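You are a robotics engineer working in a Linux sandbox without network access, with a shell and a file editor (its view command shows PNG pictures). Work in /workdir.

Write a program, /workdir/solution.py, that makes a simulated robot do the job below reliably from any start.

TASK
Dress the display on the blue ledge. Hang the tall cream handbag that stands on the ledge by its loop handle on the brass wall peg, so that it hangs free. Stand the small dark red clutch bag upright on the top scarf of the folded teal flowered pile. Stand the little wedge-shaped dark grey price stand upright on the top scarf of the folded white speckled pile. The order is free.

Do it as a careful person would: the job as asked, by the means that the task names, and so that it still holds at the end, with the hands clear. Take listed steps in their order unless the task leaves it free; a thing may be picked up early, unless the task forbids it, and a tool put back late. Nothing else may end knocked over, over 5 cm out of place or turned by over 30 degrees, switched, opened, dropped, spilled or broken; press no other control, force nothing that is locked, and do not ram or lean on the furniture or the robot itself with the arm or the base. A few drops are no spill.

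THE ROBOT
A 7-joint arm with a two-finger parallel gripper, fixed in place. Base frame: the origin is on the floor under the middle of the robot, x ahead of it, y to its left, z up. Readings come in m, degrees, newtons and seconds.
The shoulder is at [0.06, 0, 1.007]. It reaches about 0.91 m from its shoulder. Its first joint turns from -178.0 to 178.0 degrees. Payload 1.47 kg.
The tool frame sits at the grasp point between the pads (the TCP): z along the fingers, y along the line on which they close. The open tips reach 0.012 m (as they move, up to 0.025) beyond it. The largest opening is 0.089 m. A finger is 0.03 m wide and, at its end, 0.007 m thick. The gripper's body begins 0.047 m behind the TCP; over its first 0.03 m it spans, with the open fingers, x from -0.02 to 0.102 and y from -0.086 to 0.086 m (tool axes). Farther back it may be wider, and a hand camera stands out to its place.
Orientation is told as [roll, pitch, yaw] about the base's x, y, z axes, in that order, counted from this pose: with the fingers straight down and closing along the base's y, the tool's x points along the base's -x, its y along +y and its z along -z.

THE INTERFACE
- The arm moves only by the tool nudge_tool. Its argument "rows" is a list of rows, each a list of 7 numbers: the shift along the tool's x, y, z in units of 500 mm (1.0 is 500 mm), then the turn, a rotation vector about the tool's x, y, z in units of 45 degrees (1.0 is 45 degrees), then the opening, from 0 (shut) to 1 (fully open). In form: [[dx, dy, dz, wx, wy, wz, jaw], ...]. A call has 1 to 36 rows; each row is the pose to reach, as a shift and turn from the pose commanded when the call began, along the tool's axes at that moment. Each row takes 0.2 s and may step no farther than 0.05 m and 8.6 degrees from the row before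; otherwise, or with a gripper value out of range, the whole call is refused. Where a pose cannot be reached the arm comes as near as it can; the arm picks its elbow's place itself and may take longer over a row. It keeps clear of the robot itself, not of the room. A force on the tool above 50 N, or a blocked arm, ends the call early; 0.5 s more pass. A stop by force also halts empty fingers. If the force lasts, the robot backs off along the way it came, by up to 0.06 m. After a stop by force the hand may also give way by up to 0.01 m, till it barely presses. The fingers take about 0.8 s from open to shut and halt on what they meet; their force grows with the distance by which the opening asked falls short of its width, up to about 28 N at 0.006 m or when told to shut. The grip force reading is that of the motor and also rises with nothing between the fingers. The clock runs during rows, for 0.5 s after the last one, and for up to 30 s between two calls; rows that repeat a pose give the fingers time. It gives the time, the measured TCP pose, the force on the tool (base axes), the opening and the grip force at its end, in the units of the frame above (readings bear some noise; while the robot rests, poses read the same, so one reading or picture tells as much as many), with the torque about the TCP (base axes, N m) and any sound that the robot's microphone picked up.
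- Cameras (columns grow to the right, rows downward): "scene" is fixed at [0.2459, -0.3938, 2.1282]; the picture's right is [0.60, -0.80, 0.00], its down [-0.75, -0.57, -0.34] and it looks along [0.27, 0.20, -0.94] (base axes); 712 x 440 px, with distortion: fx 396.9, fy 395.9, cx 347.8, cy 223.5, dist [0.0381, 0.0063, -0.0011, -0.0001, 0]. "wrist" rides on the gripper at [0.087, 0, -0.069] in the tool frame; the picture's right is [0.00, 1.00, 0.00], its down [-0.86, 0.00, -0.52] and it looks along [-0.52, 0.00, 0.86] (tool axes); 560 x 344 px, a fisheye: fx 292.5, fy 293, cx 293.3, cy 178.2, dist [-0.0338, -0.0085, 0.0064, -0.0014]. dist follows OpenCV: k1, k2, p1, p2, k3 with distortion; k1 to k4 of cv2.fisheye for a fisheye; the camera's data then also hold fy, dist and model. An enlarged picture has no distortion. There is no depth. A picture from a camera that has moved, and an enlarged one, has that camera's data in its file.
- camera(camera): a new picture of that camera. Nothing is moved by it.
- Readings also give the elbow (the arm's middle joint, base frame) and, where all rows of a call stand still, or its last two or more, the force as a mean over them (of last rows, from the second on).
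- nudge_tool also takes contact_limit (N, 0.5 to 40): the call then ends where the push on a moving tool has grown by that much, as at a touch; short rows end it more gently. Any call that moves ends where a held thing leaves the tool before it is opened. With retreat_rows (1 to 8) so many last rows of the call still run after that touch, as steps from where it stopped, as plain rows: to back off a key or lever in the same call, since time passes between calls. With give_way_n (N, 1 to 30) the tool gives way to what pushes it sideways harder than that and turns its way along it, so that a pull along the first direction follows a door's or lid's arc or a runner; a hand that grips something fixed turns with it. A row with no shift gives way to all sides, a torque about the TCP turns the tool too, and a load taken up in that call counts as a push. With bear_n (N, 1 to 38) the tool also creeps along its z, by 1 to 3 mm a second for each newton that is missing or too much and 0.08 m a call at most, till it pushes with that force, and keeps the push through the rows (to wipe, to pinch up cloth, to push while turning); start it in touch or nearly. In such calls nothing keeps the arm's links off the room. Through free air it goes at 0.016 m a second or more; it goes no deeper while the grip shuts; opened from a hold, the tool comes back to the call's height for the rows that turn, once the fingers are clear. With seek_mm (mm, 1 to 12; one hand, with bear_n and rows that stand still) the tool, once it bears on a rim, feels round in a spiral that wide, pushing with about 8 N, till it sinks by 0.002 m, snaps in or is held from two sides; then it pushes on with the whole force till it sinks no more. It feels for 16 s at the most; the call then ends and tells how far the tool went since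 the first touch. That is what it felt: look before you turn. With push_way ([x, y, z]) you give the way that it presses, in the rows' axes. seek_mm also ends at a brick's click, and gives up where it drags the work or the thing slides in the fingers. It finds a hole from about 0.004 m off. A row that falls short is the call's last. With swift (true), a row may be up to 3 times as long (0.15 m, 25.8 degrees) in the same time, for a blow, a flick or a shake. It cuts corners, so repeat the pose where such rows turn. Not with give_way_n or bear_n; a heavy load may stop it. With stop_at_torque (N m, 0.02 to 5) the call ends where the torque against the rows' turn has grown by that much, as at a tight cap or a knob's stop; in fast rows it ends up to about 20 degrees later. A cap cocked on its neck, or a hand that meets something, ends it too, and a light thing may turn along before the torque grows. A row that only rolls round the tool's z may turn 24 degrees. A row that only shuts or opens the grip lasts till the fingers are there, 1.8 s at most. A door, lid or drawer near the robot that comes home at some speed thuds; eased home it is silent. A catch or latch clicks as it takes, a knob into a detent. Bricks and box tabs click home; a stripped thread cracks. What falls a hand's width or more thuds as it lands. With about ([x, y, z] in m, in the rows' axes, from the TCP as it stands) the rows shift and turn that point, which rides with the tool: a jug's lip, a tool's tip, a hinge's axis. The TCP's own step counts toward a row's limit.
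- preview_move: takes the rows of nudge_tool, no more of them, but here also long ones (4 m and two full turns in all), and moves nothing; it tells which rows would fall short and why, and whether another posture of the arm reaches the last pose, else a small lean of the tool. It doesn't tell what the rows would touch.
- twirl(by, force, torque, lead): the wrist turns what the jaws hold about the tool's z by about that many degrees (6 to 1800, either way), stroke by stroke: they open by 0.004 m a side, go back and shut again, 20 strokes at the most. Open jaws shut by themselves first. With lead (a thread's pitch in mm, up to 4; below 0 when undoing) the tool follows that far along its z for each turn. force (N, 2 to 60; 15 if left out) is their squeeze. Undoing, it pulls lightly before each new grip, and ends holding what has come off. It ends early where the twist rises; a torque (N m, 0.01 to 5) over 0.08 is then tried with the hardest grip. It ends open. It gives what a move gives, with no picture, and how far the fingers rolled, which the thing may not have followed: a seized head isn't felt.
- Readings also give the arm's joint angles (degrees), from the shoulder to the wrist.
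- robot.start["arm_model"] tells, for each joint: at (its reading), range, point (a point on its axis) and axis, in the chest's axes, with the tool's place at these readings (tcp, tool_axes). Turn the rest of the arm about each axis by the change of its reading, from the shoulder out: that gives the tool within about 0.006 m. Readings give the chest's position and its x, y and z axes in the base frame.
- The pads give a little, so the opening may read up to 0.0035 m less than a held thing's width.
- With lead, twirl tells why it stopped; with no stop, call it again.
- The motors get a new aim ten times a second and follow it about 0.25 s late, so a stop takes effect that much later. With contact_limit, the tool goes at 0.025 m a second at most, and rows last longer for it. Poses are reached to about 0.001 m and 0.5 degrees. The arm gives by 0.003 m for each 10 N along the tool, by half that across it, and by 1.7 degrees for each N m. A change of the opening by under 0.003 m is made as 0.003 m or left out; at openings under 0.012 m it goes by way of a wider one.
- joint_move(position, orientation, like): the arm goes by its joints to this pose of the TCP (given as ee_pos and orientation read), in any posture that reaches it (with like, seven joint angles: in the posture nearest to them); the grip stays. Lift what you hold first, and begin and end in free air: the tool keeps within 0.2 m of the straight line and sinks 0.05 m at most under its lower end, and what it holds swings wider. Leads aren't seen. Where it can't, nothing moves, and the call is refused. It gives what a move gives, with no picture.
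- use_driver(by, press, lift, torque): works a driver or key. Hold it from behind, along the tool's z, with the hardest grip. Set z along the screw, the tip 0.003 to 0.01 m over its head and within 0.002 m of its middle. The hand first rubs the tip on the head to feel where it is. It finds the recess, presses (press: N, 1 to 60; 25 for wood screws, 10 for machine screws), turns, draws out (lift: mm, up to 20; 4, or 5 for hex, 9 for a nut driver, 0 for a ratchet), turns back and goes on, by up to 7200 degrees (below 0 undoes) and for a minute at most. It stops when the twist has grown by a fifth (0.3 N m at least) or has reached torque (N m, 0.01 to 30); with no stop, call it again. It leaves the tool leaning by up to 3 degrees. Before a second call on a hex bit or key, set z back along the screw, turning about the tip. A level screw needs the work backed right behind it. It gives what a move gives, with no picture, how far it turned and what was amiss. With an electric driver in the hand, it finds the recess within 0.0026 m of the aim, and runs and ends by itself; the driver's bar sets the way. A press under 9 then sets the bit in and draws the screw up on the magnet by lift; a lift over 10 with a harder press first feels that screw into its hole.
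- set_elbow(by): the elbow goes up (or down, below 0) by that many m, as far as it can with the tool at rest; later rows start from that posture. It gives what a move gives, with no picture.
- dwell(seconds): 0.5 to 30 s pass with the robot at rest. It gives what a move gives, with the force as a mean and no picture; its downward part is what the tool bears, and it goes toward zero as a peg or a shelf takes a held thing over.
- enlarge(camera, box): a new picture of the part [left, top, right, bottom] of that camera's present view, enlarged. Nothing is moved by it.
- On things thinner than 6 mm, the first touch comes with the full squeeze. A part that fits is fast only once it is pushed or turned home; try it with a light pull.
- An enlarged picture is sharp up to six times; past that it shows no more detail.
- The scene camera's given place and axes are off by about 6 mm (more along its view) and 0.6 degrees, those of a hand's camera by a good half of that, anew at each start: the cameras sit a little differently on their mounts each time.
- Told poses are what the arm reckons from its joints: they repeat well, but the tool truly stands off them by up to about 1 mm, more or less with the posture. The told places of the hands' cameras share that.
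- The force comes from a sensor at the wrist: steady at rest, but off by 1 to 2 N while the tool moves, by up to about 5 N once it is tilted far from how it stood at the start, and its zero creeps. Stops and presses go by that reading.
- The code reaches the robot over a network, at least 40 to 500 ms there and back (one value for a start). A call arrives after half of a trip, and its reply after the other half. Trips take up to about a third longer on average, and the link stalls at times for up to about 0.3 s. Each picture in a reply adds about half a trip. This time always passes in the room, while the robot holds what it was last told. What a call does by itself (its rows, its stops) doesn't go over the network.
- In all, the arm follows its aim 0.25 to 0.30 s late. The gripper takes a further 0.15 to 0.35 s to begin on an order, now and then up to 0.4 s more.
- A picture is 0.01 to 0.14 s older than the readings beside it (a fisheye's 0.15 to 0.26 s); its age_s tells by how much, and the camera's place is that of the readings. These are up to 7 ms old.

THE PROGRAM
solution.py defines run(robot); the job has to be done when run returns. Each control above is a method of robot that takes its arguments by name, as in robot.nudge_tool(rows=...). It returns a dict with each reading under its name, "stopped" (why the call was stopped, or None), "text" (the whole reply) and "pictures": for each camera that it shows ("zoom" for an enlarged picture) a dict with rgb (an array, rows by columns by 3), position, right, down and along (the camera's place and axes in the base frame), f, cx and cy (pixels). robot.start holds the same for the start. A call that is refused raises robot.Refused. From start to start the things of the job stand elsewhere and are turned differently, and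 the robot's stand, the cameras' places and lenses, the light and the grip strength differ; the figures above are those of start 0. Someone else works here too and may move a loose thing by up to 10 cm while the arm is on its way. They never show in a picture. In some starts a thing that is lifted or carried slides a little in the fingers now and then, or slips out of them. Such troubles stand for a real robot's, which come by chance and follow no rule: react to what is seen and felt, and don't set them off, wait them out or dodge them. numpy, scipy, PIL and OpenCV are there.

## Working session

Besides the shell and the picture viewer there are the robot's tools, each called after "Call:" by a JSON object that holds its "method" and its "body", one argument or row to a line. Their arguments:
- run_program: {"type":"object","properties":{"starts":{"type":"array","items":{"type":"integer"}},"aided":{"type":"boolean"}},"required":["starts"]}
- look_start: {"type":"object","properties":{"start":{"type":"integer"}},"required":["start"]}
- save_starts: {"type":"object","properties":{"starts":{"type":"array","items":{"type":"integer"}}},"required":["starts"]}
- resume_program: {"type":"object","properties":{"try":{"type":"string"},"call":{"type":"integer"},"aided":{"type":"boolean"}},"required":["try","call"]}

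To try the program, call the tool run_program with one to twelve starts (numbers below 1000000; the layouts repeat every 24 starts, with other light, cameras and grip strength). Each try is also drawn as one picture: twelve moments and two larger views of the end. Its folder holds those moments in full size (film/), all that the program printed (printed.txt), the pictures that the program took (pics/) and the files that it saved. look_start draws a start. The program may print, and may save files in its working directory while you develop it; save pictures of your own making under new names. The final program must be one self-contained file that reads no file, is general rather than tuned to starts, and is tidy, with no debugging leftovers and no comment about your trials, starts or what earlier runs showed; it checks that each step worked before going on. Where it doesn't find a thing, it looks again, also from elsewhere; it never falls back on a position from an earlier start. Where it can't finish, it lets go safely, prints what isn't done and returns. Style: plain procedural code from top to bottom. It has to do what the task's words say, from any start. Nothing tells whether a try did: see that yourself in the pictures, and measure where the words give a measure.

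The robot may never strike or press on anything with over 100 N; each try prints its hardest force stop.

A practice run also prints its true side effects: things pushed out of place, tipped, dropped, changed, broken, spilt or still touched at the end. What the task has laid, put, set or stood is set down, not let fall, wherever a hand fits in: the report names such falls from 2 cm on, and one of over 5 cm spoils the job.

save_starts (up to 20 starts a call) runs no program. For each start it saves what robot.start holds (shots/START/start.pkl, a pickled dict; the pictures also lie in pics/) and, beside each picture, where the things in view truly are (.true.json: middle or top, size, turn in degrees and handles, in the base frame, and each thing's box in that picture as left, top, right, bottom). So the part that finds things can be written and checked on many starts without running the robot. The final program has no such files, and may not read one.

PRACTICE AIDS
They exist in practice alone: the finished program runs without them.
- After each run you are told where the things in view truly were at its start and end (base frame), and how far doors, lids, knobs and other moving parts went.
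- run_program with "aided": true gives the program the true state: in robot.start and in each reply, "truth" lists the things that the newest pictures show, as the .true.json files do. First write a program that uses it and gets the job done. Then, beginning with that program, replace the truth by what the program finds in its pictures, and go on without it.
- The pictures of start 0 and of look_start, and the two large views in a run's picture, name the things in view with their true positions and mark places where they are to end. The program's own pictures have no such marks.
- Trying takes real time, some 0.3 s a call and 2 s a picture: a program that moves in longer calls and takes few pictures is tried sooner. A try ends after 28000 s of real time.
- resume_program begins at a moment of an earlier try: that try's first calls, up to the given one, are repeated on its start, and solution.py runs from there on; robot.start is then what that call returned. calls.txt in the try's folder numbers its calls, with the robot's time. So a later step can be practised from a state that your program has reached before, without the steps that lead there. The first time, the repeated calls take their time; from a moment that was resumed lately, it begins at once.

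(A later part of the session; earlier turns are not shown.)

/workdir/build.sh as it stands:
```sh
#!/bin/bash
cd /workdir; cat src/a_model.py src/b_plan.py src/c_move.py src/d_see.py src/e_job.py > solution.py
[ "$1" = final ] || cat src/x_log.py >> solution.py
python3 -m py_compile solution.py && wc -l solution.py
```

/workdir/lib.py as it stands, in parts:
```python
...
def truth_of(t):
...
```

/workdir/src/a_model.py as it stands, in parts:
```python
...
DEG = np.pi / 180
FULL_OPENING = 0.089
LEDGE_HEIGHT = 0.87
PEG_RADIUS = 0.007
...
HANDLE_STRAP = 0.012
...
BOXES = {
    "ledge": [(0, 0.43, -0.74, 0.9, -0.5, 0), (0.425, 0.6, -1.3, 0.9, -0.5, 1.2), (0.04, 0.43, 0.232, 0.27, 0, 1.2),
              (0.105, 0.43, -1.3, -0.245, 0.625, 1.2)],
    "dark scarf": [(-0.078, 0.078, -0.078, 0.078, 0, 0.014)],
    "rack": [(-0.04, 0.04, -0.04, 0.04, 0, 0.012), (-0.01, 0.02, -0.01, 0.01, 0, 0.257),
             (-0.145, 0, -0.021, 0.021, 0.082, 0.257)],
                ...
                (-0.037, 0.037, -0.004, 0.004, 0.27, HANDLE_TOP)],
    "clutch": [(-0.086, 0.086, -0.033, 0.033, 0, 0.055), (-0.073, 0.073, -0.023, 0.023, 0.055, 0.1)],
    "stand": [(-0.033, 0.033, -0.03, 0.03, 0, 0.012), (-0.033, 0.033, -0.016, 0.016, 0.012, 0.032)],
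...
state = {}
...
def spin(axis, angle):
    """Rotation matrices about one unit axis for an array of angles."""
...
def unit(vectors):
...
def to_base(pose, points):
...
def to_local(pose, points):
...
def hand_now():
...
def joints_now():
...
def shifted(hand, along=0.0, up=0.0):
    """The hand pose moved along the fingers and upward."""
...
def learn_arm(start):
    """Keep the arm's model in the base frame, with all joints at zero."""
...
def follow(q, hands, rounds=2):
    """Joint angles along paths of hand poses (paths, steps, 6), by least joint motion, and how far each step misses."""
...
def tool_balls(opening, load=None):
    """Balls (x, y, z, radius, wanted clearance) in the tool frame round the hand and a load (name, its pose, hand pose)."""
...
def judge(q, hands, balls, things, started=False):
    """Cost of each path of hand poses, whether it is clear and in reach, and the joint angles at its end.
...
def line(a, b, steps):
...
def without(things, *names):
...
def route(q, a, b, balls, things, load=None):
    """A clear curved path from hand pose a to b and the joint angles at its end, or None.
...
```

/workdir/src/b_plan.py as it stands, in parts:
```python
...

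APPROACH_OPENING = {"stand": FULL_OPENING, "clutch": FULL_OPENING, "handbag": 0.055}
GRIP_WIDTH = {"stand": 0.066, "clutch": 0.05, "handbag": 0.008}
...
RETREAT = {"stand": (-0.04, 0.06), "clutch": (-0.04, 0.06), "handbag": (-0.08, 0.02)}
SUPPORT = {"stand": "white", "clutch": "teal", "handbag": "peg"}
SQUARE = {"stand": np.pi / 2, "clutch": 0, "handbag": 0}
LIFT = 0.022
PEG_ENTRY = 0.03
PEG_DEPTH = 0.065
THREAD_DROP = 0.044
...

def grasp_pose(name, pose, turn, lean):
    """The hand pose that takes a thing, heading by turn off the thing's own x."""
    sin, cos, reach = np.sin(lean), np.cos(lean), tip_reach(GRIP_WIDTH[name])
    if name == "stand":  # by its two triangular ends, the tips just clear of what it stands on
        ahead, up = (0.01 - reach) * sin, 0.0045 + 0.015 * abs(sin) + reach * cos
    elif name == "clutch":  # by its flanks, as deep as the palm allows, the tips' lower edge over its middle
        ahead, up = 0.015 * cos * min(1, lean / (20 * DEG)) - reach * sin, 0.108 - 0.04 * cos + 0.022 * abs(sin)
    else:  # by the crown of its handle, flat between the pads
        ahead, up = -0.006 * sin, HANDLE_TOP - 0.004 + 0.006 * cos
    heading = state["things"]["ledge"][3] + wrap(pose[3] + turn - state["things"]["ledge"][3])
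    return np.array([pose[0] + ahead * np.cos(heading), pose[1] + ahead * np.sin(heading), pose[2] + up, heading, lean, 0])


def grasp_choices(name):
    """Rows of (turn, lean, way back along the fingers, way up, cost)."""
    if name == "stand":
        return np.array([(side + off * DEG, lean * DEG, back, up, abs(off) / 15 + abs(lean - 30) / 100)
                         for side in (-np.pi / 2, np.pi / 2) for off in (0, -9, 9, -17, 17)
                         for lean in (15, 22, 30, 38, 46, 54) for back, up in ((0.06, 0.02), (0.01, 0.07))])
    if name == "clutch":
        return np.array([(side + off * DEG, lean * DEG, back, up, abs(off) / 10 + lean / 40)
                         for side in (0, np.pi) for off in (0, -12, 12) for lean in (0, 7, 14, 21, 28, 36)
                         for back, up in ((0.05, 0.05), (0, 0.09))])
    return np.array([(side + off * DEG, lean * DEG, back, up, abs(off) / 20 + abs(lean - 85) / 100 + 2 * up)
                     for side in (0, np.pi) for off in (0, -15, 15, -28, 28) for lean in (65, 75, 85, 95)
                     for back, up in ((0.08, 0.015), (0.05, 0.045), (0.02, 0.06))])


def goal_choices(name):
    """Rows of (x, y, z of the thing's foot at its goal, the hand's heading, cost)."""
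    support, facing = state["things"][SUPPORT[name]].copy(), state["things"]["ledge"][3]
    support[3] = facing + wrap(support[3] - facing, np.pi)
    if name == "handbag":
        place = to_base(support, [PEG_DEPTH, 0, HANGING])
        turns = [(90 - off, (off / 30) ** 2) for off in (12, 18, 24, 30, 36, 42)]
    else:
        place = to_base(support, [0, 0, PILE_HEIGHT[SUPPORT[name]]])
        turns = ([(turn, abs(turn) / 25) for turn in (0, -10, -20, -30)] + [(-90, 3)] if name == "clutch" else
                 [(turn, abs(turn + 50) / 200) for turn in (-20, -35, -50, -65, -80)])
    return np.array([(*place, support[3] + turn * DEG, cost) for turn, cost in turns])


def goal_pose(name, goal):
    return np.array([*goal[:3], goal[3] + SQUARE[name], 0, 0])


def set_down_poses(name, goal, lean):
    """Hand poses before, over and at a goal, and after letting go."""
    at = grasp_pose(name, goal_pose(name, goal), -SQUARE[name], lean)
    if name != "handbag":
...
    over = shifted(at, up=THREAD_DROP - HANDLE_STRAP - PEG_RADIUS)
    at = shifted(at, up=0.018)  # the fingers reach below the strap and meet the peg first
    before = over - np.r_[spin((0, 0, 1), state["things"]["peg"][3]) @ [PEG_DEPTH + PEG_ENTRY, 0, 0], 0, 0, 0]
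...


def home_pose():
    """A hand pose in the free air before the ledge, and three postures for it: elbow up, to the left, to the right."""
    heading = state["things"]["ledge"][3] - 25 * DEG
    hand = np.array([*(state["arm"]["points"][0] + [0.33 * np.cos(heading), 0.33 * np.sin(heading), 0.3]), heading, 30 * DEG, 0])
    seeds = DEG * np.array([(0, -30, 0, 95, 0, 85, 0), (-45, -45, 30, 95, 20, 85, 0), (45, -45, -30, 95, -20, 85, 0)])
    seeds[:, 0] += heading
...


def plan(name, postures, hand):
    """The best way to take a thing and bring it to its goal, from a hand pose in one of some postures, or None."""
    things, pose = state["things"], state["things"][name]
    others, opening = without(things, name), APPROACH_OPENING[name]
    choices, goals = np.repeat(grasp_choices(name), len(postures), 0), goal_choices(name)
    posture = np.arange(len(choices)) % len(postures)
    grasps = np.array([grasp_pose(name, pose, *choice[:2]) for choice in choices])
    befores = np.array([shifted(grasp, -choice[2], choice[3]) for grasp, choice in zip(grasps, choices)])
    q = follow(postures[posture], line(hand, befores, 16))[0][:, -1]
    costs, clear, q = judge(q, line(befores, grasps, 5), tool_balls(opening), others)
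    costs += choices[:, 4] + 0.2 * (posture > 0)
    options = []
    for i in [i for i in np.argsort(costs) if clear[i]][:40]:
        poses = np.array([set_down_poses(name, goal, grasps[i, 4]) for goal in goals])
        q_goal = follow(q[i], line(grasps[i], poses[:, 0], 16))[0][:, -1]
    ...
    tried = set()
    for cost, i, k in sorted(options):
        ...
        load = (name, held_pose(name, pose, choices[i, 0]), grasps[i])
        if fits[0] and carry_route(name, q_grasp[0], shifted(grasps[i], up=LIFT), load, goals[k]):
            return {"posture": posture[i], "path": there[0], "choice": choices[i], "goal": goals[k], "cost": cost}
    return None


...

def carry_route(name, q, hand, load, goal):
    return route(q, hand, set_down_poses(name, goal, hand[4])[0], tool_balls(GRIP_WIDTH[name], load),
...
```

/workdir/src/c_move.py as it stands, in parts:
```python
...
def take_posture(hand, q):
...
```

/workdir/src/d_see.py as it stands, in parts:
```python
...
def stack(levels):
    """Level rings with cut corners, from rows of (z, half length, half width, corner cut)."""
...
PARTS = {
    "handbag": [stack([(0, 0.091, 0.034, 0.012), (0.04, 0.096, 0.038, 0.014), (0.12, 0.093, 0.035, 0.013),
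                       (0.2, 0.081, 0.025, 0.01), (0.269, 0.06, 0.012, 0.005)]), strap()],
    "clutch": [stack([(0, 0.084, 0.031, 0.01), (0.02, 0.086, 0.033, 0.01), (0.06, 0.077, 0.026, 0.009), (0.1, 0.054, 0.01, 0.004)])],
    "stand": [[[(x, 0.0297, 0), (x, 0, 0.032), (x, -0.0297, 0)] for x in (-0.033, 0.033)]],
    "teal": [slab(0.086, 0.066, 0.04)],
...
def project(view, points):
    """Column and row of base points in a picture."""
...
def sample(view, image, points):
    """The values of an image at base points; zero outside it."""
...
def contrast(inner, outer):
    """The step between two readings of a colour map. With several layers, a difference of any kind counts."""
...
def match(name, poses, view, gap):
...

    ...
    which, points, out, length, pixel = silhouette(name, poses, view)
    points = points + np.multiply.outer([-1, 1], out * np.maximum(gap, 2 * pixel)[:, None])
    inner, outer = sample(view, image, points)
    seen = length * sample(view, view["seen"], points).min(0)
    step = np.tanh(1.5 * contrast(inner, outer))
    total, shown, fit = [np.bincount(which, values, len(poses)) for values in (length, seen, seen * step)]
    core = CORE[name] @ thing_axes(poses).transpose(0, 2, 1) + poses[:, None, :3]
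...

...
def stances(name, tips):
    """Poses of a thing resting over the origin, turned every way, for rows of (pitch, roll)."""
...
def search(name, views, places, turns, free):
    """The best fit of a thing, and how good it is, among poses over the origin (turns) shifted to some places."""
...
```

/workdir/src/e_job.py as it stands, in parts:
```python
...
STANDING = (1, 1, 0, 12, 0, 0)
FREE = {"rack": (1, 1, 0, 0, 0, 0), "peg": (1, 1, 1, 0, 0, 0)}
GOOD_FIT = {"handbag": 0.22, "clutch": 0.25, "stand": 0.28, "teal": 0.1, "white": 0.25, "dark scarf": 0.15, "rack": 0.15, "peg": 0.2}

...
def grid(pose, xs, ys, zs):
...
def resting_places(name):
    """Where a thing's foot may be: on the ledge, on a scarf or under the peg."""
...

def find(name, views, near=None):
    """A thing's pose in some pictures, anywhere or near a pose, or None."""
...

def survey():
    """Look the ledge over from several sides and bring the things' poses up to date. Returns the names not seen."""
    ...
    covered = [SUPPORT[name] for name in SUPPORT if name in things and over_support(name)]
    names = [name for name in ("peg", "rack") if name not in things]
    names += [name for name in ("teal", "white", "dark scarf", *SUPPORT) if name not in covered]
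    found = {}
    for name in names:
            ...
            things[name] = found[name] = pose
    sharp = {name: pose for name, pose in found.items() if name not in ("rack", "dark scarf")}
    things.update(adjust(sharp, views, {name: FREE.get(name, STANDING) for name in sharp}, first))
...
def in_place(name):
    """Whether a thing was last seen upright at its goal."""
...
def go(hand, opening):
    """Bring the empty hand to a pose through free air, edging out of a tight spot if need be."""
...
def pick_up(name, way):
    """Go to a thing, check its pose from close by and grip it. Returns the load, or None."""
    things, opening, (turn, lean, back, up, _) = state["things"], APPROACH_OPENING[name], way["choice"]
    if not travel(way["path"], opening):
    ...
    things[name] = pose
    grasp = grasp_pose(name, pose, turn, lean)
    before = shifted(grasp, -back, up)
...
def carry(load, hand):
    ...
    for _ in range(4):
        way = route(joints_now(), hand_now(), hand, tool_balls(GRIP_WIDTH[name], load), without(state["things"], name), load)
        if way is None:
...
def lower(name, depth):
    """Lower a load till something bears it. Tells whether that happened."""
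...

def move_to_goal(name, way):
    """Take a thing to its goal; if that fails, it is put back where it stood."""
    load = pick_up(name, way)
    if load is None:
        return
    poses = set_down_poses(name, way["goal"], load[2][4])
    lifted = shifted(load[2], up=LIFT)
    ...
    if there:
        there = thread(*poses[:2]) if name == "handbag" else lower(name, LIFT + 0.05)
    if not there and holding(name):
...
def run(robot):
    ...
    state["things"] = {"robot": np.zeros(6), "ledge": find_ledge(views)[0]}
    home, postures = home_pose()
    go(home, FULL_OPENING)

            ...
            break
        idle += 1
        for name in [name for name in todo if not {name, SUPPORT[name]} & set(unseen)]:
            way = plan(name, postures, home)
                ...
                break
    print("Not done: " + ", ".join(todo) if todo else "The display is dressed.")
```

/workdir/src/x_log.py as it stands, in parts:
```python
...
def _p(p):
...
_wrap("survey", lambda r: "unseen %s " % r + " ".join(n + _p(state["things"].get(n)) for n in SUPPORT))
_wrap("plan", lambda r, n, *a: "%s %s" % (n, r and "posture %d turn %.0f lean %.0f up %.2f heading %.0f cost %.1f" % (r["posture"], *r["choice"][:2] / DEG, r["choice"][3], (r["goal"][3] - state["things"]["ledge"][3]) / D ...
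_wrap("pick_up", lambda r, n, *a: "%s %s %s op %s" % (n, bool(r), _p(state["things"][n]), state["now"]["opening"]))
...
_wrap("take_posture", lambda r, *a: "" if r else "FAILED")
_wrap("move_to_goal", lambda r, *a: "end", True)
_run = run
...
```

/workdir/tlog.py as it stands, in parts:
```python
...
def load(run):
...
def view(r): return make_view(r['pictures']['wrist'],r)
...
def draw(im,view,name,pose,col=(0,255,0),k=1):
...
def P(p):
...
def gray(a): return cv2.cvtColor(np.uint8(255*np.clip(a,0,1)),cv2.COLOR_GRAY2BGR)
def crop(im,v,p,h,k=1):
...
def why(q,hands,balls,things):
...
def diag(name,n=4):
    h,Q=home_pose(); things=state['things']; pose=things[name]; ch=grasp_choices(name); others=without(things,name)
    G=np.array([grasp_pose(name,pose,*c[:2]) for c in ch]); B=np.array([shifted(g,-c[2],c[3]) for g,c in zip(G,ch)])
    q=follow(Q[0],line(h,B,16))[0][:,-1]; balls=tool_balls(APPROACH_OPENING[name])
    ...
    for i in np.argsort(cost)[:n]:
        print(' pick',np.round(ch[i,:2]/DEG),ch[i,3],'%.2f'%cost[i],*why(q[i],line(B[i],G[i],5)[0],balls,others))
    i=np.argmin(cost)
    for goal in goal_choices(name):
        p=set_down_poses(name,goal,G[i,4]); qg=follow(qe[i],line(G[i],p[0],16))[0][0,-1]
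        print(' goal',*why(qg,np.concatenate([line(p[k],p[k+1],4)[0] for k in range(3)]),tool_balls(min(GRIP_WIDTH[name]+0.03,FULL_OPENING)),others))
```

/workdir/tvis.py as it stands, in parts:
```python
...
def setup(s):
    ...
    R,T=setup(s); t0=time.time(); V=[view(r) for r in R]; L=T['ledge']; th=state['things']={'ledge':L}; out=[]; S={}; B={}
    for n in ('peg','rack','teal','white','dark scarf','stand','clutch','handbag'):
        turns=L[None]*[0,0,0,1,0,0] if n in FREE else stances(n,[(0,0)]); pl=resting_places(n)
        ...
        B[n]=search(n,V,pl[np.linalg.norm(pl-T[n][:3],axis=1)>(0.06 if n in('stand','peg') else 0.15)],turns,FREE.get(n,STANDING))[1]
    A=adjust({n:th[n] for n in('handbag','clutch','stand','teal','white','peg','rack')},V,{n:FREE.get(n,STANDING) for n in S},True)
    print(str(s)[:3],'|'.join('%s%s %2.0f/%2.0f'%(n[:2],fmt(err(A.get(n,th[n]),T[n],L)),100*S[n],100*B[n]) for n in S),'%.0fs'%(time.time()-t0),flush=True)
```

```bash
cd /workdir && python3 - <<'E'
s=open('src/d_see.py').read()
s=s.replace('''    points = points + np.multiply.outer([-1, 1], out * np.maximum(gap, 2 * pixel)[:, None])
    inner, outer = sample(view, image, points)
    seen = length * sample(view, view["seen"], points).min(0)
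    step = np.tanh(1.5 * contrast(inner, outer))
''','''    out = out * np.maximum(gap, 2 * pixel)[:, None]
    probes = np.stack([points - out, points + out])
    inner, outer = sample(view, image, probes)
    seen = length * sample(view, view["seen"], probes).min(0)
    step = np.tanh(1.5 * contrast(inner, outer))
    if image.shape[2] > 2:  # a pattern has steps everywhere, but a plain thing has none farther in
        step -= np.tanh(contrast(inner, sample(view, image, points - 2.5 * out))) ** 2
''')
open('src/d_see.py','w').write(s)
E
sed -i "s/for n in ('peg','rack','teal','white','dark scarf','stand','clutch','handbag'):/th.update(T)\n    for n in NAMES:/; s/^def err/import os; NAMES=os.environ.get('N','peg,rack,teal,white,dark scarf,stand,clutch,handbag').split(',')\ndef err/; s/for n in('handbag','clutch','stand','teal','white','peg','rack')}/for n in NAMES if n!='dark scarf'}/" tvis.py
export OMP_NUM_THREADS=1 N=stand; (python3 tvis.py 0 2 25 27 28 29 30 "('011_start3',6)" > v/p1.txt 2>&1 &  python3 tvis.py 31 32 33 34 35 36 37 "('011_start48',12)" > v/p2.txt 2>&1; wait); cat v/p1.txt v/p2.txt | tr '\n' ';'
```

```text
0 st  1  3 45/37 4s;2 st  0  1 62/38 4s;25 st  4 -1 57/43 4s;27 st  1  2 60/38 4s;28 st  1  1 46/35 4s;29 st  0  2 54/35 4s;30 st -1 -0 58/37 4s;('0 st  1  5 53/41 3s;31 st  1  8 50/32 4s;32 st  1  0 61/37 4s;33 st  4  1 60/35 4s;34 st  2 -1 41/36 4s;35 st -1  0 65/41 4s;36 st  1  2 48/40 4s;37 st -0  1 76/42 4s;('0 st  1  1 59/42 3s;
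```

```bash
cd /workdir && python3 - <<'E'
s=open('src/d_see.py').read()
s=s.replace('''    if image.shape[2] > 2:  # a pattern has steps everywhere, but a plain thing has none farther in
        step -= np.tanh(contrast(inner, sample(view, image, points - 2.5 * out))) ** 2
''','')
open('src/d_see.py','w').write(s)
E
cat > t1.py <<'E'
from tvis import *
tiles=[]
for s in (0,25,31,34,37,2,('011_start3',6)):
    R,T=setup(s); V=[view(r) for r in R]; L=T['ledge']; th=state['things']=dict(T); n='stand'
    pl=resting_places(n); pl=pl[np.linalg.norm(pl-T[n][:3],axis=1)>0.06]; on=(np.abs(to_local(T['dark scarf'],pl)[:,:2])<0.1).all(1)
    p,sc=search(n,V,pl[~on],stances(n,[(0,0)]),STANDING); q,sq=search(n,V,pl[on],stances(n,[(0,0)]),STANDING)
    print(s,P(p),'%.2f'%sc,P(q),'%.2f'%sq)
    v=V[2 if len(V)==6 else 1]; im=cv2.resize(v['rgb'][:,:,::-1],None,fx=2,fy=2,interpolation=cv2.INTER_CUBIC); draw(im,v,n,q,k=2)
    tiles.append(np.vstack([crop(im,v,q[:3],100,2),crop(cv2.resize(gray(v['maps'][n][...,0]),None,fx=2,fy=2),v,q[:3],100,2)]))
cv2.imwrite('v/a.png',np.hstack(tiles[:5]))
E
python3 t1.py
```

```text
0 (0.075 0.073 0.000|179 0 0) 0.41 (0.124 -0.268 0.004|22 0 0) 0.43
25 (0.082 0.064 0.000|101 0 0) 0.36 (0.132 -0.303 0.004|87 0 0) 0.52
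31 (0.133 0.007 0.000|143 0 0) 0.36 (0.127 -0.268 0.004|20 0 0) 0.42
34 (0.123 -0.009 0.000|133 0 0) 0.35 (0.138 -0.304 0.004|88 0 0) 0.44
37 (0.073 0.003 0.000|-20 0 0) 0.40 (0.129 -0.303 0.004|88 0 0) 0.50
2 (0.149 0.019 0.000|-25 0 0) 0.31 (0.128 -0.295 0.004|87 0 0) 0.44
('011_start3', 6) (0.032 0.027 0.000|155 0 0) 0.39 (0.131 -0.263 0.004|84 0 0) 0.46
```

View /workdir/v/a.png

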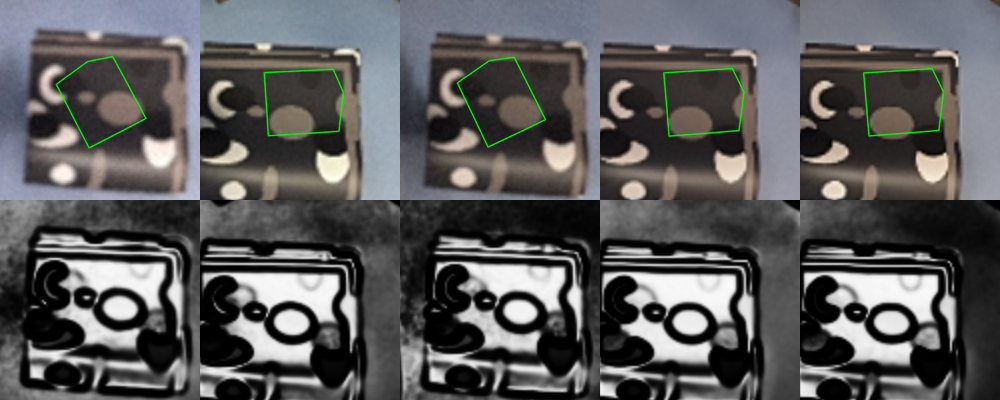

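```bash
cd /workdir && python3 - <<'E'
s=open('src/e_job.py').read()
a=s.index('def find(name'); b=s.index('def survey')
s=s[:a]+'''def past(views, name):
    """The views with the parts left out that the tall things, other than the named one, take up."""
    result = []
    for view in views:
        seen = view["seen"].copy()
        for other in [other for other in TALL if other != name and other in state["things"]]:
            for part in PARTS[other]:
                corners = to_base(state["things"][other], np.concatenate(part))
                corners = corners[unit(corners - view["position"]) @ view["axes"][2] > 0.1]
                if len(corners) > 2:
                    cv2.fillConvexPoly(seen, cv2.convexHull(np.int32(np.column_stack(project(view, corners)))), 0)
        result.append(dict(view, seen=seen))
    return result


def find(name, views, near=None):
    """A thing's pose in some pictures, anywhere or near a pose, or None."""
    things, places = state["things"], resting_places(name)
    if name not in TALL:
        views = past(views, name)
    if near is not None:
        places = places[np.linalg.norm(places - near[:3], axis=1) < 0.13]
    groups = [places]
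    if name == "stand" and "dark scarf" in things:  # they are of one colour: look everywhere else first
        inside = (np.abs(to_local(things["dark scarf"], places)[:, :2]) < 0.075).all(1)
        groups = [places[~inside], places[inside]]
    turns = things["ledge"][None] * [0, 0, 0, 1, 0, 0] if name in FREE else stances(name, [(0, 0)])
    for places in [group for group in groups if len(group)]:
        pose, fit = search(name, views, places, turns, FREE.get(name, STANDING))
        if fit > GOOD_FIT[name]:
            return pose
    return None


'''+s[b:]
s=s.replace('''GOOD_FIT = {"handbag": 0.22, "clutch": 0.25, "stand": 0.28, "teal": 0.1, "white": 0.25, "dark scarf": 0.15, "rack": 0.15, "peg": 0.2}''',
'''TALL = ("handbag", "clutch", "rack")
GOOD_FIT = {"handbag": 0.22, "clutch": 0.28, "stand": 0.45, "teal": 0.17, "white": 0.3, "dark scarf": 0.2, "rack": 0.13, "peg": 0.25}''')
s=s.replace('''    names = [name for name in ("peg", "rack") if name not in things]
    names += [name for name in ("teal", "white", "dark scarf", *SUPPORT) if name not in covered]
''','''    fixed = covered + [name for name in FREE if name in things]
    names = [name for name in ("rack", "peg", "teal", "white", "handbag", "clutch", "dark scarf", "stand") if name not in fixed]
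''').replace('if name not in ("rack", "dark scarf")}','if name != "dark scarf"}')
s=s.replace('(turn, lean, back, up, _) =','(turn, lean, rise, back, up, _) =').replace("grasp = grasp_pose(name, pose, turn, lean)","grasp = grasp_pose(name, pose, turn, lean, rise)")
s=s.replace('set_down_poses(name, way["goal"], load[2][4])','set_down_poses(name, way["goal"], *way["choice"][1:3])')
open('src/e_job.py','w').write(s)
s=open('src/x_log.py').read(); s=s.replace('r["choice"][3]','r["choice"][4]'); open('src/x_log.py','w').write(s)

s=open('src/a_model.py').read()
s=s.replace('"dark scarf": [(-0.078, 0.078, -0.078, 0.078, 0, 0.014)]','"dark scarf": [(-0.076, 0.076, -0.076, 0.076, 0, 0.005)]')
s=s.replace('''[(-0.086, 0.086, -0.033, 0.033, 0, 0.055), (-0.073, 0.073, -0.023, 0.023, 0.055, 0.1)]''','''[(-0.086, 0.086, -0.033, 0.033, 0, 0.05), (-0.077, 0.077, -0.026, 0.026, 0.05, 0.078),
               (-0.064, 0.064, -0.017, 0.017, 0.078, 0.1)]''')
open('src/a_model.py','w').write(s)

s=open('src/b_plan.py').read()
s=s.replace('{"stand": FULL_OPENING, "clutch": FULL_OPENING, "handbag": 0.055}','{"stand": 0.084, "clutch": 0.082, "handbag": 0.05}')
s=s.replace('def grasp_pose(name, pose, turn, lean):','def grasp_pose(name, pose, turn, lean, rise):').replace('pose[2] + up, heading','pose[2] + up + rise, heading')
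a=s.index('def grasp_choices'); b=s.index('def goal_choices')
s=s[:a]+'''def grasp_choices(name):
    """Rows of (turn, lean, rise, way back along the fingers, way up, cost)."""
    if name == "stand":
        return np.array([(side + off * DEG, lean * DEG, rise, back, up, abs(off) / 15 + abs(lean - 30) / 100 + 80 * rise)
                         for side in (-np.pi / 2, np.pi / 2) for off in (0, -9, 9, -17, 17) for rise in (0, 0.006)
                         for lean in (8, 20, 30, 40, 50, 60) for back, up in ((0.06, 0.02), (0.01, 0.07))])
    if name == "clutch":
        return np.array([(side + off * DEG, lean * DEG, 0, back, up, abs(off) / 10 + lean / 40)
                         for side in (0, np.pi) for off in (0, -12, 12) for lean in (0, 7, 14, 21, 28, 36)
                         for back, up in ((0.05, 0.05), (0, 0.09))])
    return np.array([(side + off * DEG, lean * DEG, 0, back, up, abs(off) / 20 + abs(lean - 85) / 100 + 2 * up)
                     for side in (0, np.pi) for off in (0, -15, 15, -28, 28) for lean in (65, 75, 85, 95)
                     for back, up in ((0.08, 0.015), (0.05, 0.045), (0.02, 0.06))])


'''+s[b:]
s=s.replace('def set_down_poses(name, goal, lean):','def set_down_poses(name, goal, lean, rise):').replace('-SQUARE[name], lean)','-SQUARE[name], lean, rise)')
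s=s.replace('grasp_pose(name, pose, *choice[:2])','grasp_pose(name, pose, *choice[:3])').replace('-choice[2], choice[3])','-choice[3], choice[4])').replace('costs += choices[:, 4]','costs += choices[:, 5]')
s=s.replace('set_down_poses(name, goal, grasps[i, 4])','set_down_poses(name, goal, *choices[i, 1:3])')
s=s.replace('''        if fits[0] and carry_route(name, q_grasp[0], shifted(grasps[i], up=LIFT), load, goals[k]):''','''        target = set_down_poses(name, goals[k], *choices[i, 1:3])[0]
        if fits[0] and carry_route(q_grasp[0], shifted(grasps[i], up=LIFT), target, load):''')
a=s.index('def carry_route')
s=s[:a]+'''def carry_route(q, hand, target, load):
    return route(q, hand, target, tool_balls(GRIP_WIDTH[load[0]], load), without(state["things"], load[0]), load)
'''
open('src/b_plan.py','w').write(s)
s=open('src/e_job.py').read()
s=s.replace('''route(joints_now(), hand_now(), hand, tool_balls(GRIP_WIDTH[name], load), without(state["things"], name), load)''','carry_route(joints_now(), hand_now(), hand, load)')
open('src/e_job.py','w').write(s)
s=open('tlog.py').read()
s=s.replace('*c[:2])','*c[:3])').replace('-c[2],c[3]','-c[3],c[4]').replace('goal,G[i,4])','goal,*ch[i,1:3])').replace('ch[i,3],','ch[i,2],ch[i,4],')
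open('tlog.py','w').write(s)
E
cat > tplan.py <<'E'
from tlog import *
def setup(s):
    d,t=lib.load(s%24); T={k:np.r_[v,0,0] for k,v in lib.truth_of(t).items()}; state.clear(); learn_arm(d); state['now']=d
    state['dice']=np.random.default_rng(0)
    L=T['ledge']; T['peg']=np.r_[to_base(L,[0.257,0,0.408]),L[3:]]; T['rack']=np.r_[to_base(L,[0.26,-0.439,0]),L[3:]]; T['robot']=np.zeros(6)
    T['dark scarf']=np.r_[to_base(L,[0.111,-0.28,0]),L[3:]-[9*DEG,0,0]]; T['teal'][:3]=to_base(T['teal'],[0.005,0.003,0])
    state['things']=T
    if s<24: return ''
    rng=np.random.default_rng(s); n=['stand','clutch','handbag'][(s//24)%3]
    for _ in range(1000):
        a=rng.uniform(0,2*np.pi); p=T[n]+np.r_[rng.uniform(0.04,0.1)*np.array([np.cos(a),np.sin(a)]),0,rng.uniform(-0.3,0.3),0,0]
        b=np.reshape(BOXES[n][0],(3,2)); pts=grid(p,np.linspace(*b[0],9),np.linspace(*b[1],5),[0.003]); l=to_local(L,pts)
        if l[:,0].min()<0.005 or l[:,0].max()>0.415 or l[:,1].max()>0.222: continue
        if any((np.abs(to_local(T[o],pts)[:,:2])<np.array(BOXES[o][0][1:4:2])+0.01).all(1).any() for o in('stand','clutch','handbag','rack','teal','dark scarf') if o!=n): continue
        T[n]=p; return n+P(p)
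if __name__=='__main__':
  for s in map(int,sys.argv[1:]):
    m=setup(s); h,Q=home_pose(); todo=['stand','clutch','handbag']; out=[]
    t0=time.time()
    while todo:
        for n in todo:
            p=plan(n,Q,h)
            if p: break
        else: break
        todo.remove(n); state['things'][n]=goal_pose(n,p['goal']); c=p['choice']
        out.append('%s p%d %d/%d c%.1f'%(n[:2],p['posture'],round(c[0]/DEG),round(c[1]/DEG),p['cost']))
    print(s,'FAIL %s'%todo if todo else 'ok',m,'%.0fs'%(time.time()-t0),' | '.join(out),flush=True)
E
export OMP_NUM_THREADS=1; (python3 tplan.py $(seq 0 2 167) > v/p1.txt 2>&1 &  python3 tplan.py $(seq 1 2 167) > v/p2.txt 2>&1; wait); cat v/p1.txt v/p2.txt | sort -n | grep -v " ok " | cut -c1-150; cat v/p1.txt v/p2.txt | grep -c " ok "
```

```text
38 FAIL ['clutch', 'handbag'] clutch(0.173 -0.049 0.000|2 0 0) 6s st p0 90/30 c0.1
40 FAIL ['clutch', 'handbag'] clutch(0.191 -0.110 0.000|15 0 0) 4s st p0 90/30 c0.1
43 FAIL ['clutch', 'handbag'] clutch(0.105 -0.084 0.000|-3 0 0) 4s st p0 107/30 c1.5
50 FAIL ['stand', 'handbag'] handbag(0.129 0.005 0.000|-25 0 0) 3s cl p0 0/14 c1.3
85 FAIL ['stand'] stand(0.369 -0.192 0.000|5 0 0) 2s cl p0 0/7 c1.4 | ha p2 180/85 c1.3
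91 FAIL ['stand'] stand(0.334 -0.121 0.000|-148 0 0) 3s cl p2 0/14 c1.5 | ha p2 180/75 c2.8
94 FAIL ['stand'] stand(0.264 -0.094 0.000|66 0 0) 3s cl p0 0/28 c2.0 | ha p2 180/95 c1.1
100 FAIL ['clutch', 'handbag'] clutch(0.210 -0.114 0.000|3 0 0) 4s st p0 81/20 c1.0
118 FAIL ['stand', 'clutch', 'handbag'] clutch(0.189 -0.107 0.000|10 0 0) 4s 
122 FAIL ['handbag'] handbag(0.175 0.094 0.000|-30 0 0) 3s st p0 -90/30 c0.1 | cl p0 0/14 c1.3
167 FAIL ['stand'] stand(0.368 -0.135 0.000|-170 0 0) 3s cl p0 0/7 c1.4 | ha p1 15/85 c2.1
157
```

```bash
cd /workdir && cat > t1.py <<'E'
from tplan import *
import tlog
for s,n,done in ((38,'clutch',['stand']),(40,'clutch',['stand']),(43,'clutch',['stand']),(100,'clutch',['stand']),(50,'handbag',['clutch']),(122,'handbag',['clutch','stand']),(91,'stand',['clutch','handbag']),(94,'stand',['clutch','handbag']),(118,'stand',[])):
    print(s,setup(s),P(state['things']['handbag']))
    for d in done: state['things'][d]=goal_pose(d,goal_choices(d)[2 if d!='clutch' else 0])
    h,Q=home_pose(); things=state['things']; pose=things[n]; ch=grasp_choices(n); others=without(things,n)
    G=np.array([grasp_pose(n,pose,*c[:3]) for c in ch]); B=np.array([shifted(g,-c[3],c[4]) for g,c in zip(G,ch)]); balls=tool_balls(APPROACH_OPENING[n])
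    for k in range(3):
        q=follow(Q[k],line(h,B,16))[0][:,-1]; cost,clear,qe=judge(q,line(B,G,5),balls,others); i=np.argmin(cost)
        print('  ',n,k,clear.sum(),np.round(ch[i,:2]/DEG),'%.2f'%cost[i],*why(q[i],line(B[i],G[i],5)[0],balls,others))
E
python3 t1.py | cut -c1-190
```

```text
38 clutch(0.173 -0.049 0.000|2 0 0) (0.128 0.098 0.000|128 0 0)
   clutch 0 0 [12. 36.] 10.55 ['handbag0 -0.72@4 ball16'] miss 0.0027 [8, -13, -8, 146, 30, 13, -41]
   clutch 1 0 [168.  28.] 8.15 ['handbag0 0.11@4 ball8', 'peg0 0.12@1 arm'] miss 0.0034 [-16, 29, 19, 81, -3, 99, -167]
   clutch 2 1 [168.  36.] 2.05 ['handbag0 0.41@1 ball8'] miss 0.0037 [140, -65, -97, 63, -42, 125, -139]
40 clutch(0.191 -0.110 0.000|15 0 0) (0.076 -0.033 0.000|9 0 0)
   clutch 0 0 [168.   7.] 9.83 ['handbag0 -0.21@4 ball10', 'handbag2 0.43@4 arm'] miss 0.0014 [-38, 29, 35, 86, -18, 77, 178]
   clutch 1 0 [-12.   0.] 10.63 ['handbag0 -0.31@2 ball18', 'handbag1 0.31@4 arm', 'handbag2 0.27@3 arm'] miss 0.0010 [-49, 27, 46, 95, -20, 67, 0]
   clutch 2 0 [168.  14.] 8.95 ['handbag0 -0.28@4 ball10', 'handbag2 -0.19@4 arm'] miss 0.0028 [-7, 31, -5, 76, -1, 86, 167]
43 clutch(0.105 -0.084 0.000|-3 0 0) (0.135 0.008 0.000|172 0 0)
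   clutch 0 0 [12. 36.] 15.29 ['handbag0 -1.40@4 ball18', 'handbag1 0.33@2 ball18'] miss 0.0017 [0, -7, 3, 141, 23, 10, -27]
   clutch 1 0 [12. 36.] 15.28 ['handbag0 -1.40@4 ball18', 'handbag1 0.33@2 ball18'] miss 0.0020 [-48, -10, 52, 139, 43, 14, -43]
   clutch 2 0 [12. 36.] 15.31 ['handbag0 -1.41@4 ball18', 'handbag1 0.33@2 ball18'] miss 0.0039 [45, -9, -44, 142, -2, 9, -9]
100 clutch(0.210 -0.114 0.000|3 0 0) (0.149 -0.012 0.000|-179 0 0)
   clutch 0 0 [12. 36.] 13.04 ['handbag0 -1.04@4 ball18', 'handbag1 0.50@2 ball18'] miss 0.0016 [0, 4, -2, 128, 36, 17, -48]
   clutch 1 0 [12. 36.] 13.04 ['handbag0 -1.04@4 ball18', 'handbag1 0.50@2 ball18'] miss 0.0020 [-46, 5, 45, 129, 27, 15, -42]
   clutch 2 0 [12. 36.] 13.15 ['handbag0 -1.03@4 ball18', 'handbag1 0.33@4 arm'] miss 0.0061 [60, 9, -63, 126, 50, 22, -58]
50 handbag(0.129 0.005 0.000|-25 0 0) (0.129 0.005 0.000|-25 0 0)
   handbag 0 13 [28. 65.] 0.09 [] miss 0.0005 [32, -30, 23, 135, 10, 8, 2]
   handbag 1 2 [15. 95.] 0.94 [] miss 0.0014 [10, -15, 62, 139, 50, -51, -24]
   handbag 2 38 [-15.  75.] 0.02 [] miss 0.0004 [32, -17, 40, 117, -69, 61, 97]
122 handbag(0.175 0.094 0.000|-30 0 0) (0.175 0.094 0.000|-30 0 0)
   handbag 0 3 [28. 65.] 0.08 [] miss 0.0006 [5, -25, 54, 121, -11, 12, 33]
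   handbag 1 1 [28. 95.] 0.94 [] miss 0.0029 [-27, -17, 101, 127, 46, -46, -19]
   handbag 2 15 [15. 65.] 0.03 [] miss 0.0006 [48, -10, 23, 110, -60, 40, 77]
91 stand(0.334 -0.121 0.000|-148 0 0) (0.135 0.008 0.000|172 0 0)
   stand 0 0 [99.  8.] 38.79 ['handbag0 -2.68@1 ball0', 'handbag1 -1.69@0 ball0', 'handbag2 0.47@1 arm'] miss 0.0250 [0, 80, -4, 2, -2, 93, 49]
   stand 1 0 [107.  60.] 41.71 ['handbag0 -3.44@1 ball18'] miss 0.0008 [-125, -76, 109, 91, 39, 15, 41]
   stand 2 0 [107.   8.] 38.15 ['handbag0 -2.63@4 ball0', 'handbag1 -1.41@0 ball0'] miss 0.0259 [4, 62, -12, 37, 6, 76, 39]
94 stand(0.264 -0.094 0.000|66 0 0) (0.172 0.028 0.000|-124 0 0)
   stand 0 0 [-73.  60.] 7.24 ['handbag0 0.00@4 ball6'] miss 0.0049 [-135, -35, 132, 133, -7, -37, 33]
   stand 1 0 [-73.  60.] 7.02 ['handbag0 0.00@4 ball6'] miss 0.0018 [-25, 33, 41, 128, 36, -46, -37]
   stand 2 0 [-73.  60.] 6.97 ['handbag0 0.00@4 ball6'] miss 0.0006 [-21, 19, 22, 118, -148, 18, 147]
118 clutch(0.189 -0.107 0.000|10 0 0) (0.172 0.028 0.000|-124 0 0)
   stand 0 6 [-107.    8.] 0.42 [] miss 0.0005 [-22, 31, 20, 89, -19, 57, 54]
   stand 1 5 [-107.    8.] 0.42 [] miss 0.0006 [-45, 42, 55, 87, -44, 66, 67]
   stand 2 6 [-107.    8.] 0.72 [] miss 0.0005 [9, 30, -18, 90, 4, 55, 40]
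```

```bash
cd /workdir && python3 - <<'E'
s=open('src/b_plan.py').read()
a=s.index('def goal_pose'); b=s.index('def home_pose')
s=s[:a]+'''def spare_choices(name):
    """Like goal_choices, for free spots on the ledge where a thing can be taken anew or is out of the way."""
    things = state["things"]
    spots = state["dice"].uniform((0.09, -0.2, 0, -35 * DEG), (0.31, 0.13, 0, 35 * DEG), (300, 4))
    places, headings = to_base(things["ledge"], spots[:, :3]), things["ledge"][3] + HANDY_HEADING[name] + spots[:, 3]
    others = np.array([things[other][:2] for other in SUPPORT if other != name and other in things] + [(0, 0)])
    apart = np.linalg.norm(places[:, None, :2] - others, axis=2).min(1)
    costs = 25 * np.maximum(0.26 - apart, 0) + np.abs(spots[:, 3]) + 3 * np.linalg.norm(places - things[name][:3], axis=1)
    return np.c_[places, headings, costs][np.argsort(costs)[:60:5]]


def goal_pose(name, goal):
    return np.array([*goal[:3], goal[3] + SQUARE[name], 0, 0])


def set_down_poses(name, goal, lean, rise):
    """Hand poses before, over and at a goal, and after letting go."""
    at = grasp_pose(name, goal_pose(name, goal), -SQUARE[name], lean, rise)
    if not on_peg(name, goal):
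        return np.array([shifted(at, up=LIFT), shifted(at, up=LIFT), at, shifted(at, *RETREAT[name])])
    over = shifted(at, up=THREAD_DROP - HANDLE_STRAP - PEG_RADIUS)
    at = shifted(at, up=0.018)  # the fingers reach below the strap and meet the peg first
    before = over - np.r_[spin((0, 0, 1), state["things"]["peg"][3]) @ [PEG_DEPTH + PEG_ENTRY, 0, 0], 0, 0, 0]
    return np.array([before, over, at, shifted(at, *RETREAT[name])])


def on_peg(name, goal):
    return name == "handbag" and goal[2] > LEDGE_HEIGHT + 0.03


'''+s[b:]
s=s.replace('''def plan(name, postures, hand):
    """The best way to take a thing and bring it to its goal, from a hand pose in one of some postures, or None."""
    things, pose = state["things"], state["things"][name]
''','''def plan(name, goals):
    """The best way to take a thing and bring it to one of some goals, from the home pose, or None."""
    things, pose, (hand, postures) = state["things"], state["things"][name], state["home"]
''').replace("    choices, goals = np.repeat(grasp_choices(name), len(postures), 0), goal_choices(name)\n","    choices = np.repeat(grasp_choices(name), len(postures), 0)\n")
s=s.replace('''return {"posture": posture[i], "path"''','''return {"name": name, "posture": posture[i], "path"''')
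s=s.replace('LIFT = 0.022','HANDY_HEADING = {"stand": -15 * DEG, "clutch": 0, "handbag": 65 * DEG}\nLIFT = 0.022')
s+='''

def frees(way, names, test):
    """Whether any or all (the test) of some things can be brought to their goals once a planned move is made."""
    things = state["things"]
    state["things"] = dict(things, **{way["name"]: goal_pose(way["name"], way["goal"])})
    result = test(plan(name, goal_choices(name)) for name in names)
    state["things"] = things
    return result


def next_move(todo):
    """A thing to its goal or, where all are blocked, one to a free spot first. The hanging handbag must block no other."""
    small, last_resort = [name for name in todo if name != "handbag"], None
    for name in todo:
        way = plan(name, goal_choices(name))
        if way and (name in small or frees(way, small, all)):
            return way
    for name in todo[::-1] * 2:
        way = plan(name, spare_choices(name))
        if way and frees(way, small or todo, any):
            return way
        last_resort = last_resort or way
    return last_resort or ("handbag" in todo and plan("handbag", goal_choices("handbag")))
'''
open('src/b_plan.py','w').write(s)
s=open('src/e_job.py').read()
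s=s.replace('''def move_to_goal(name, way):
    """Take a thing to its goal; if that fails, it is put back where it stood."""
    load = pick_up(name, way)''','''def make_move(way):
    """Take a thing to a planned place; if that fails, it is put back where it stood."""
    name = way["name"]
    load = pick_up(name, way)''').replace('''if name == "handbag" else lower(name, LIFT + 0.05)''','''if on_peg(name, way["goal"]) else lower(name, LIFT + 0.05)''')
s=s.replace("    home, postures = home_pose()\n",'''    home, postures = state["home"] = home_pose()\n''')
a=s.index("        idle += 1\n"); b=s.index('    print("Not done')
s=s[:a]+'''        way = next_move([name for name in todo if not {name, SUPPORT[name]} & set(unseen)])
        idle = 0 if way else idle + 1
        if way and take_posture(home, postures[way["posture"]]):
            make_move(way)
            go(home, state["now"]["opening"])
            take_posture(home, postures[0])
'''+s[b:]
open('src/e_job.py','w').write(s)
s=open('src/x_log.py').read(); s=s.replace('"move_to_goal"','"make_move"').replace('''"posture %d turn''','''_p(goal_pose(n, r["goal"])) + " posture %d turn'''); open('src/x_log.py','w').write(s)
s=open('tplan.py').read()
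a=s.index("    m=setup(s)")
s=s[:a]+'''    m=setup(s); state['home']=home_pose(); todo=['stand','clutch','handbag']; out=[]
    t0=time.time()
    for _ in range(7):
        p=todo and next_move(todo)
        if not p: break
        n=p['name']; state['things'][n]=goal_pose(n,p['goal']); c=p['choice']
        if in_place(n): todo.remove(n)
        out.append('%s%s p%d %d/%d c%.1f'%(n[:2],'' if in_place(n) else ' ASIDE'+P(state['things'][n]),p['posture'],round(c[0]/DEG),round(c[1]/DEG),p['cost']))
    print(s,'FAIL %s'%todo if todo else 'ok',m,'%.0fs'%(time.time()-t0),' | '.join(out),flush=True)
'''
open('tplan.py','w').write(s)
E
export OMP_NUM_THREADS=1; (python3 tplan.py 16 20 38 40 43 50 85 > v/p1.txt 2>&1 &  python3 tplan.py 91 94 100 118 122 167 > v/p2.txt 2>&1; wait); cat v/p1.txt v/p2.txt | cut -c1-260
```

```text
16 ok  5s st p0 90/30 c0.1 | ha p2 0/75 c3.9 | cl p0 0/14 c1.6
20 ok  3s st p0 90/30 c1.0 | cl p0 0/36 c1.4 | ha p2 0/95 c1.9
38 ok clutch(0.173 -0.049 0.000|2 0 0) 9s st p0 90/30 c0.1 | ha ASIDE(0.259 0.126 0.000|57 0 0) p2 0/95 c3.0 | cl p0 0/14 c1.3 | ha p2 0/95 c0.8
40 ok clutch(0.191 -0.110 0.000|15 0 0) 7s st p0 90/30 c0.1 | ha ASIDE(0.098 0.125 0.000|83 0 0) p0 0/65 c2.0 | cl p0 0/36 c1.0 | ha p1 0/95 c1.6
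43 ok clutch(0.105 -0.084 0.000|-3 0 0) 8s st p0 107/30 c1.5 | ha ASIDE(0.230 0.125 0.000|35 0 0) p2 180/65 c1.9 | cl p0 0/14 c1.3 | ha p0 0/95 c1.6
50 ok handbag(0.129 0.005 0.000|-25 0 0) 6s cl p0 0/14 c1.3 | ha ASIDE(0.114 0.044 0.000|65 0 0) p2 0/75 c0.6 | st p0 -90/20 c0.2 | ha p1 0/85 c1.5
85 FAIL ['stand', 'handbag'] stand(0.369 -0.192 0.000|5 0 0) 20s cl p0 0/7 c1.4 | ha ASIDE(0.114 0.045 0.000|60 0 0) p0 180/85 c0.3 | ha ASIDE(0.116 0.048 0.000|61 0 0) p0 0/85 c0.2 | ha ASIDE(0.100 0.061 0.000|72 0 0) p0 0/85 c0.3 | ha ASIDE(0.101 0.062 0.000
91 ok stand(0.334 -0.121 0.000|-148 0 0) 8s cl p2 0/14 c1.5 | ha ASIDE(0.107 0.053 0.000|68 0 0) p2 180/65 c0.7 | st p0 90/30 c0.6 | ha p2 0/95 c1.8
94 ok stand(0.264 -0.094 0.000|66 0 0) 7s cl p0 0/28 c2.0 | ha ASIDE(0.142 0.119 0.000|61 0 0) p0 180/75 c0.9 | st p0 -90/20 c0.2 | ha p1 0/95 c1.1
100 ok clutch(0.210 -0.114 0.000|3 0 0) 8s st p0 81/20 c1.0 | ha ASIDE(0.109 0.116 0.000|71 0 0) p2 180/65 c1.3 | cl p0 0/36 c1.0 | ha p2 0/95 c1.2
118 ok clutch(0.189 -0.107 0.000|10 0 0) 12s ha ASIDE(0.097 0.126 0.000|74 0 0) p0 195/85 c1.6 | cl p0 0/36 c1.0 | st p0 -90/30 c0.1 | ha p2 0/95 c1.2
122 ok handbag(0.175 0.094 0.000|-30 0 0) 4s st p0 -90/30 c0.1 | cl p0 0/14 c1.3 | ha ASIDE(0.173 0.090 0.000|61 0 0) p2 15/65 c1.3 | ha p1 0/85 c1.4
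167 FAIL ['stand', 'handbag'] stand(0.368 -0.135 0.000|-170 0 0) 20s cl p0 0/7 c1.4 | ha ASIDE(0.102 0.014 0.000|65 0 0) p0 0/65 c0.8 | ha ASIDE(0.108 -0.011 0.000|64 0 0) p0 0/75 c0.3 | ha ASIDE(0.114 -0.001 0.000|62 0 0) p0 0/85 c0.3 | ha ASIDE(0.107 -0.039 
```

```bash
cd /workdir && ./build.sh
```

```text
1131 solution.py
```

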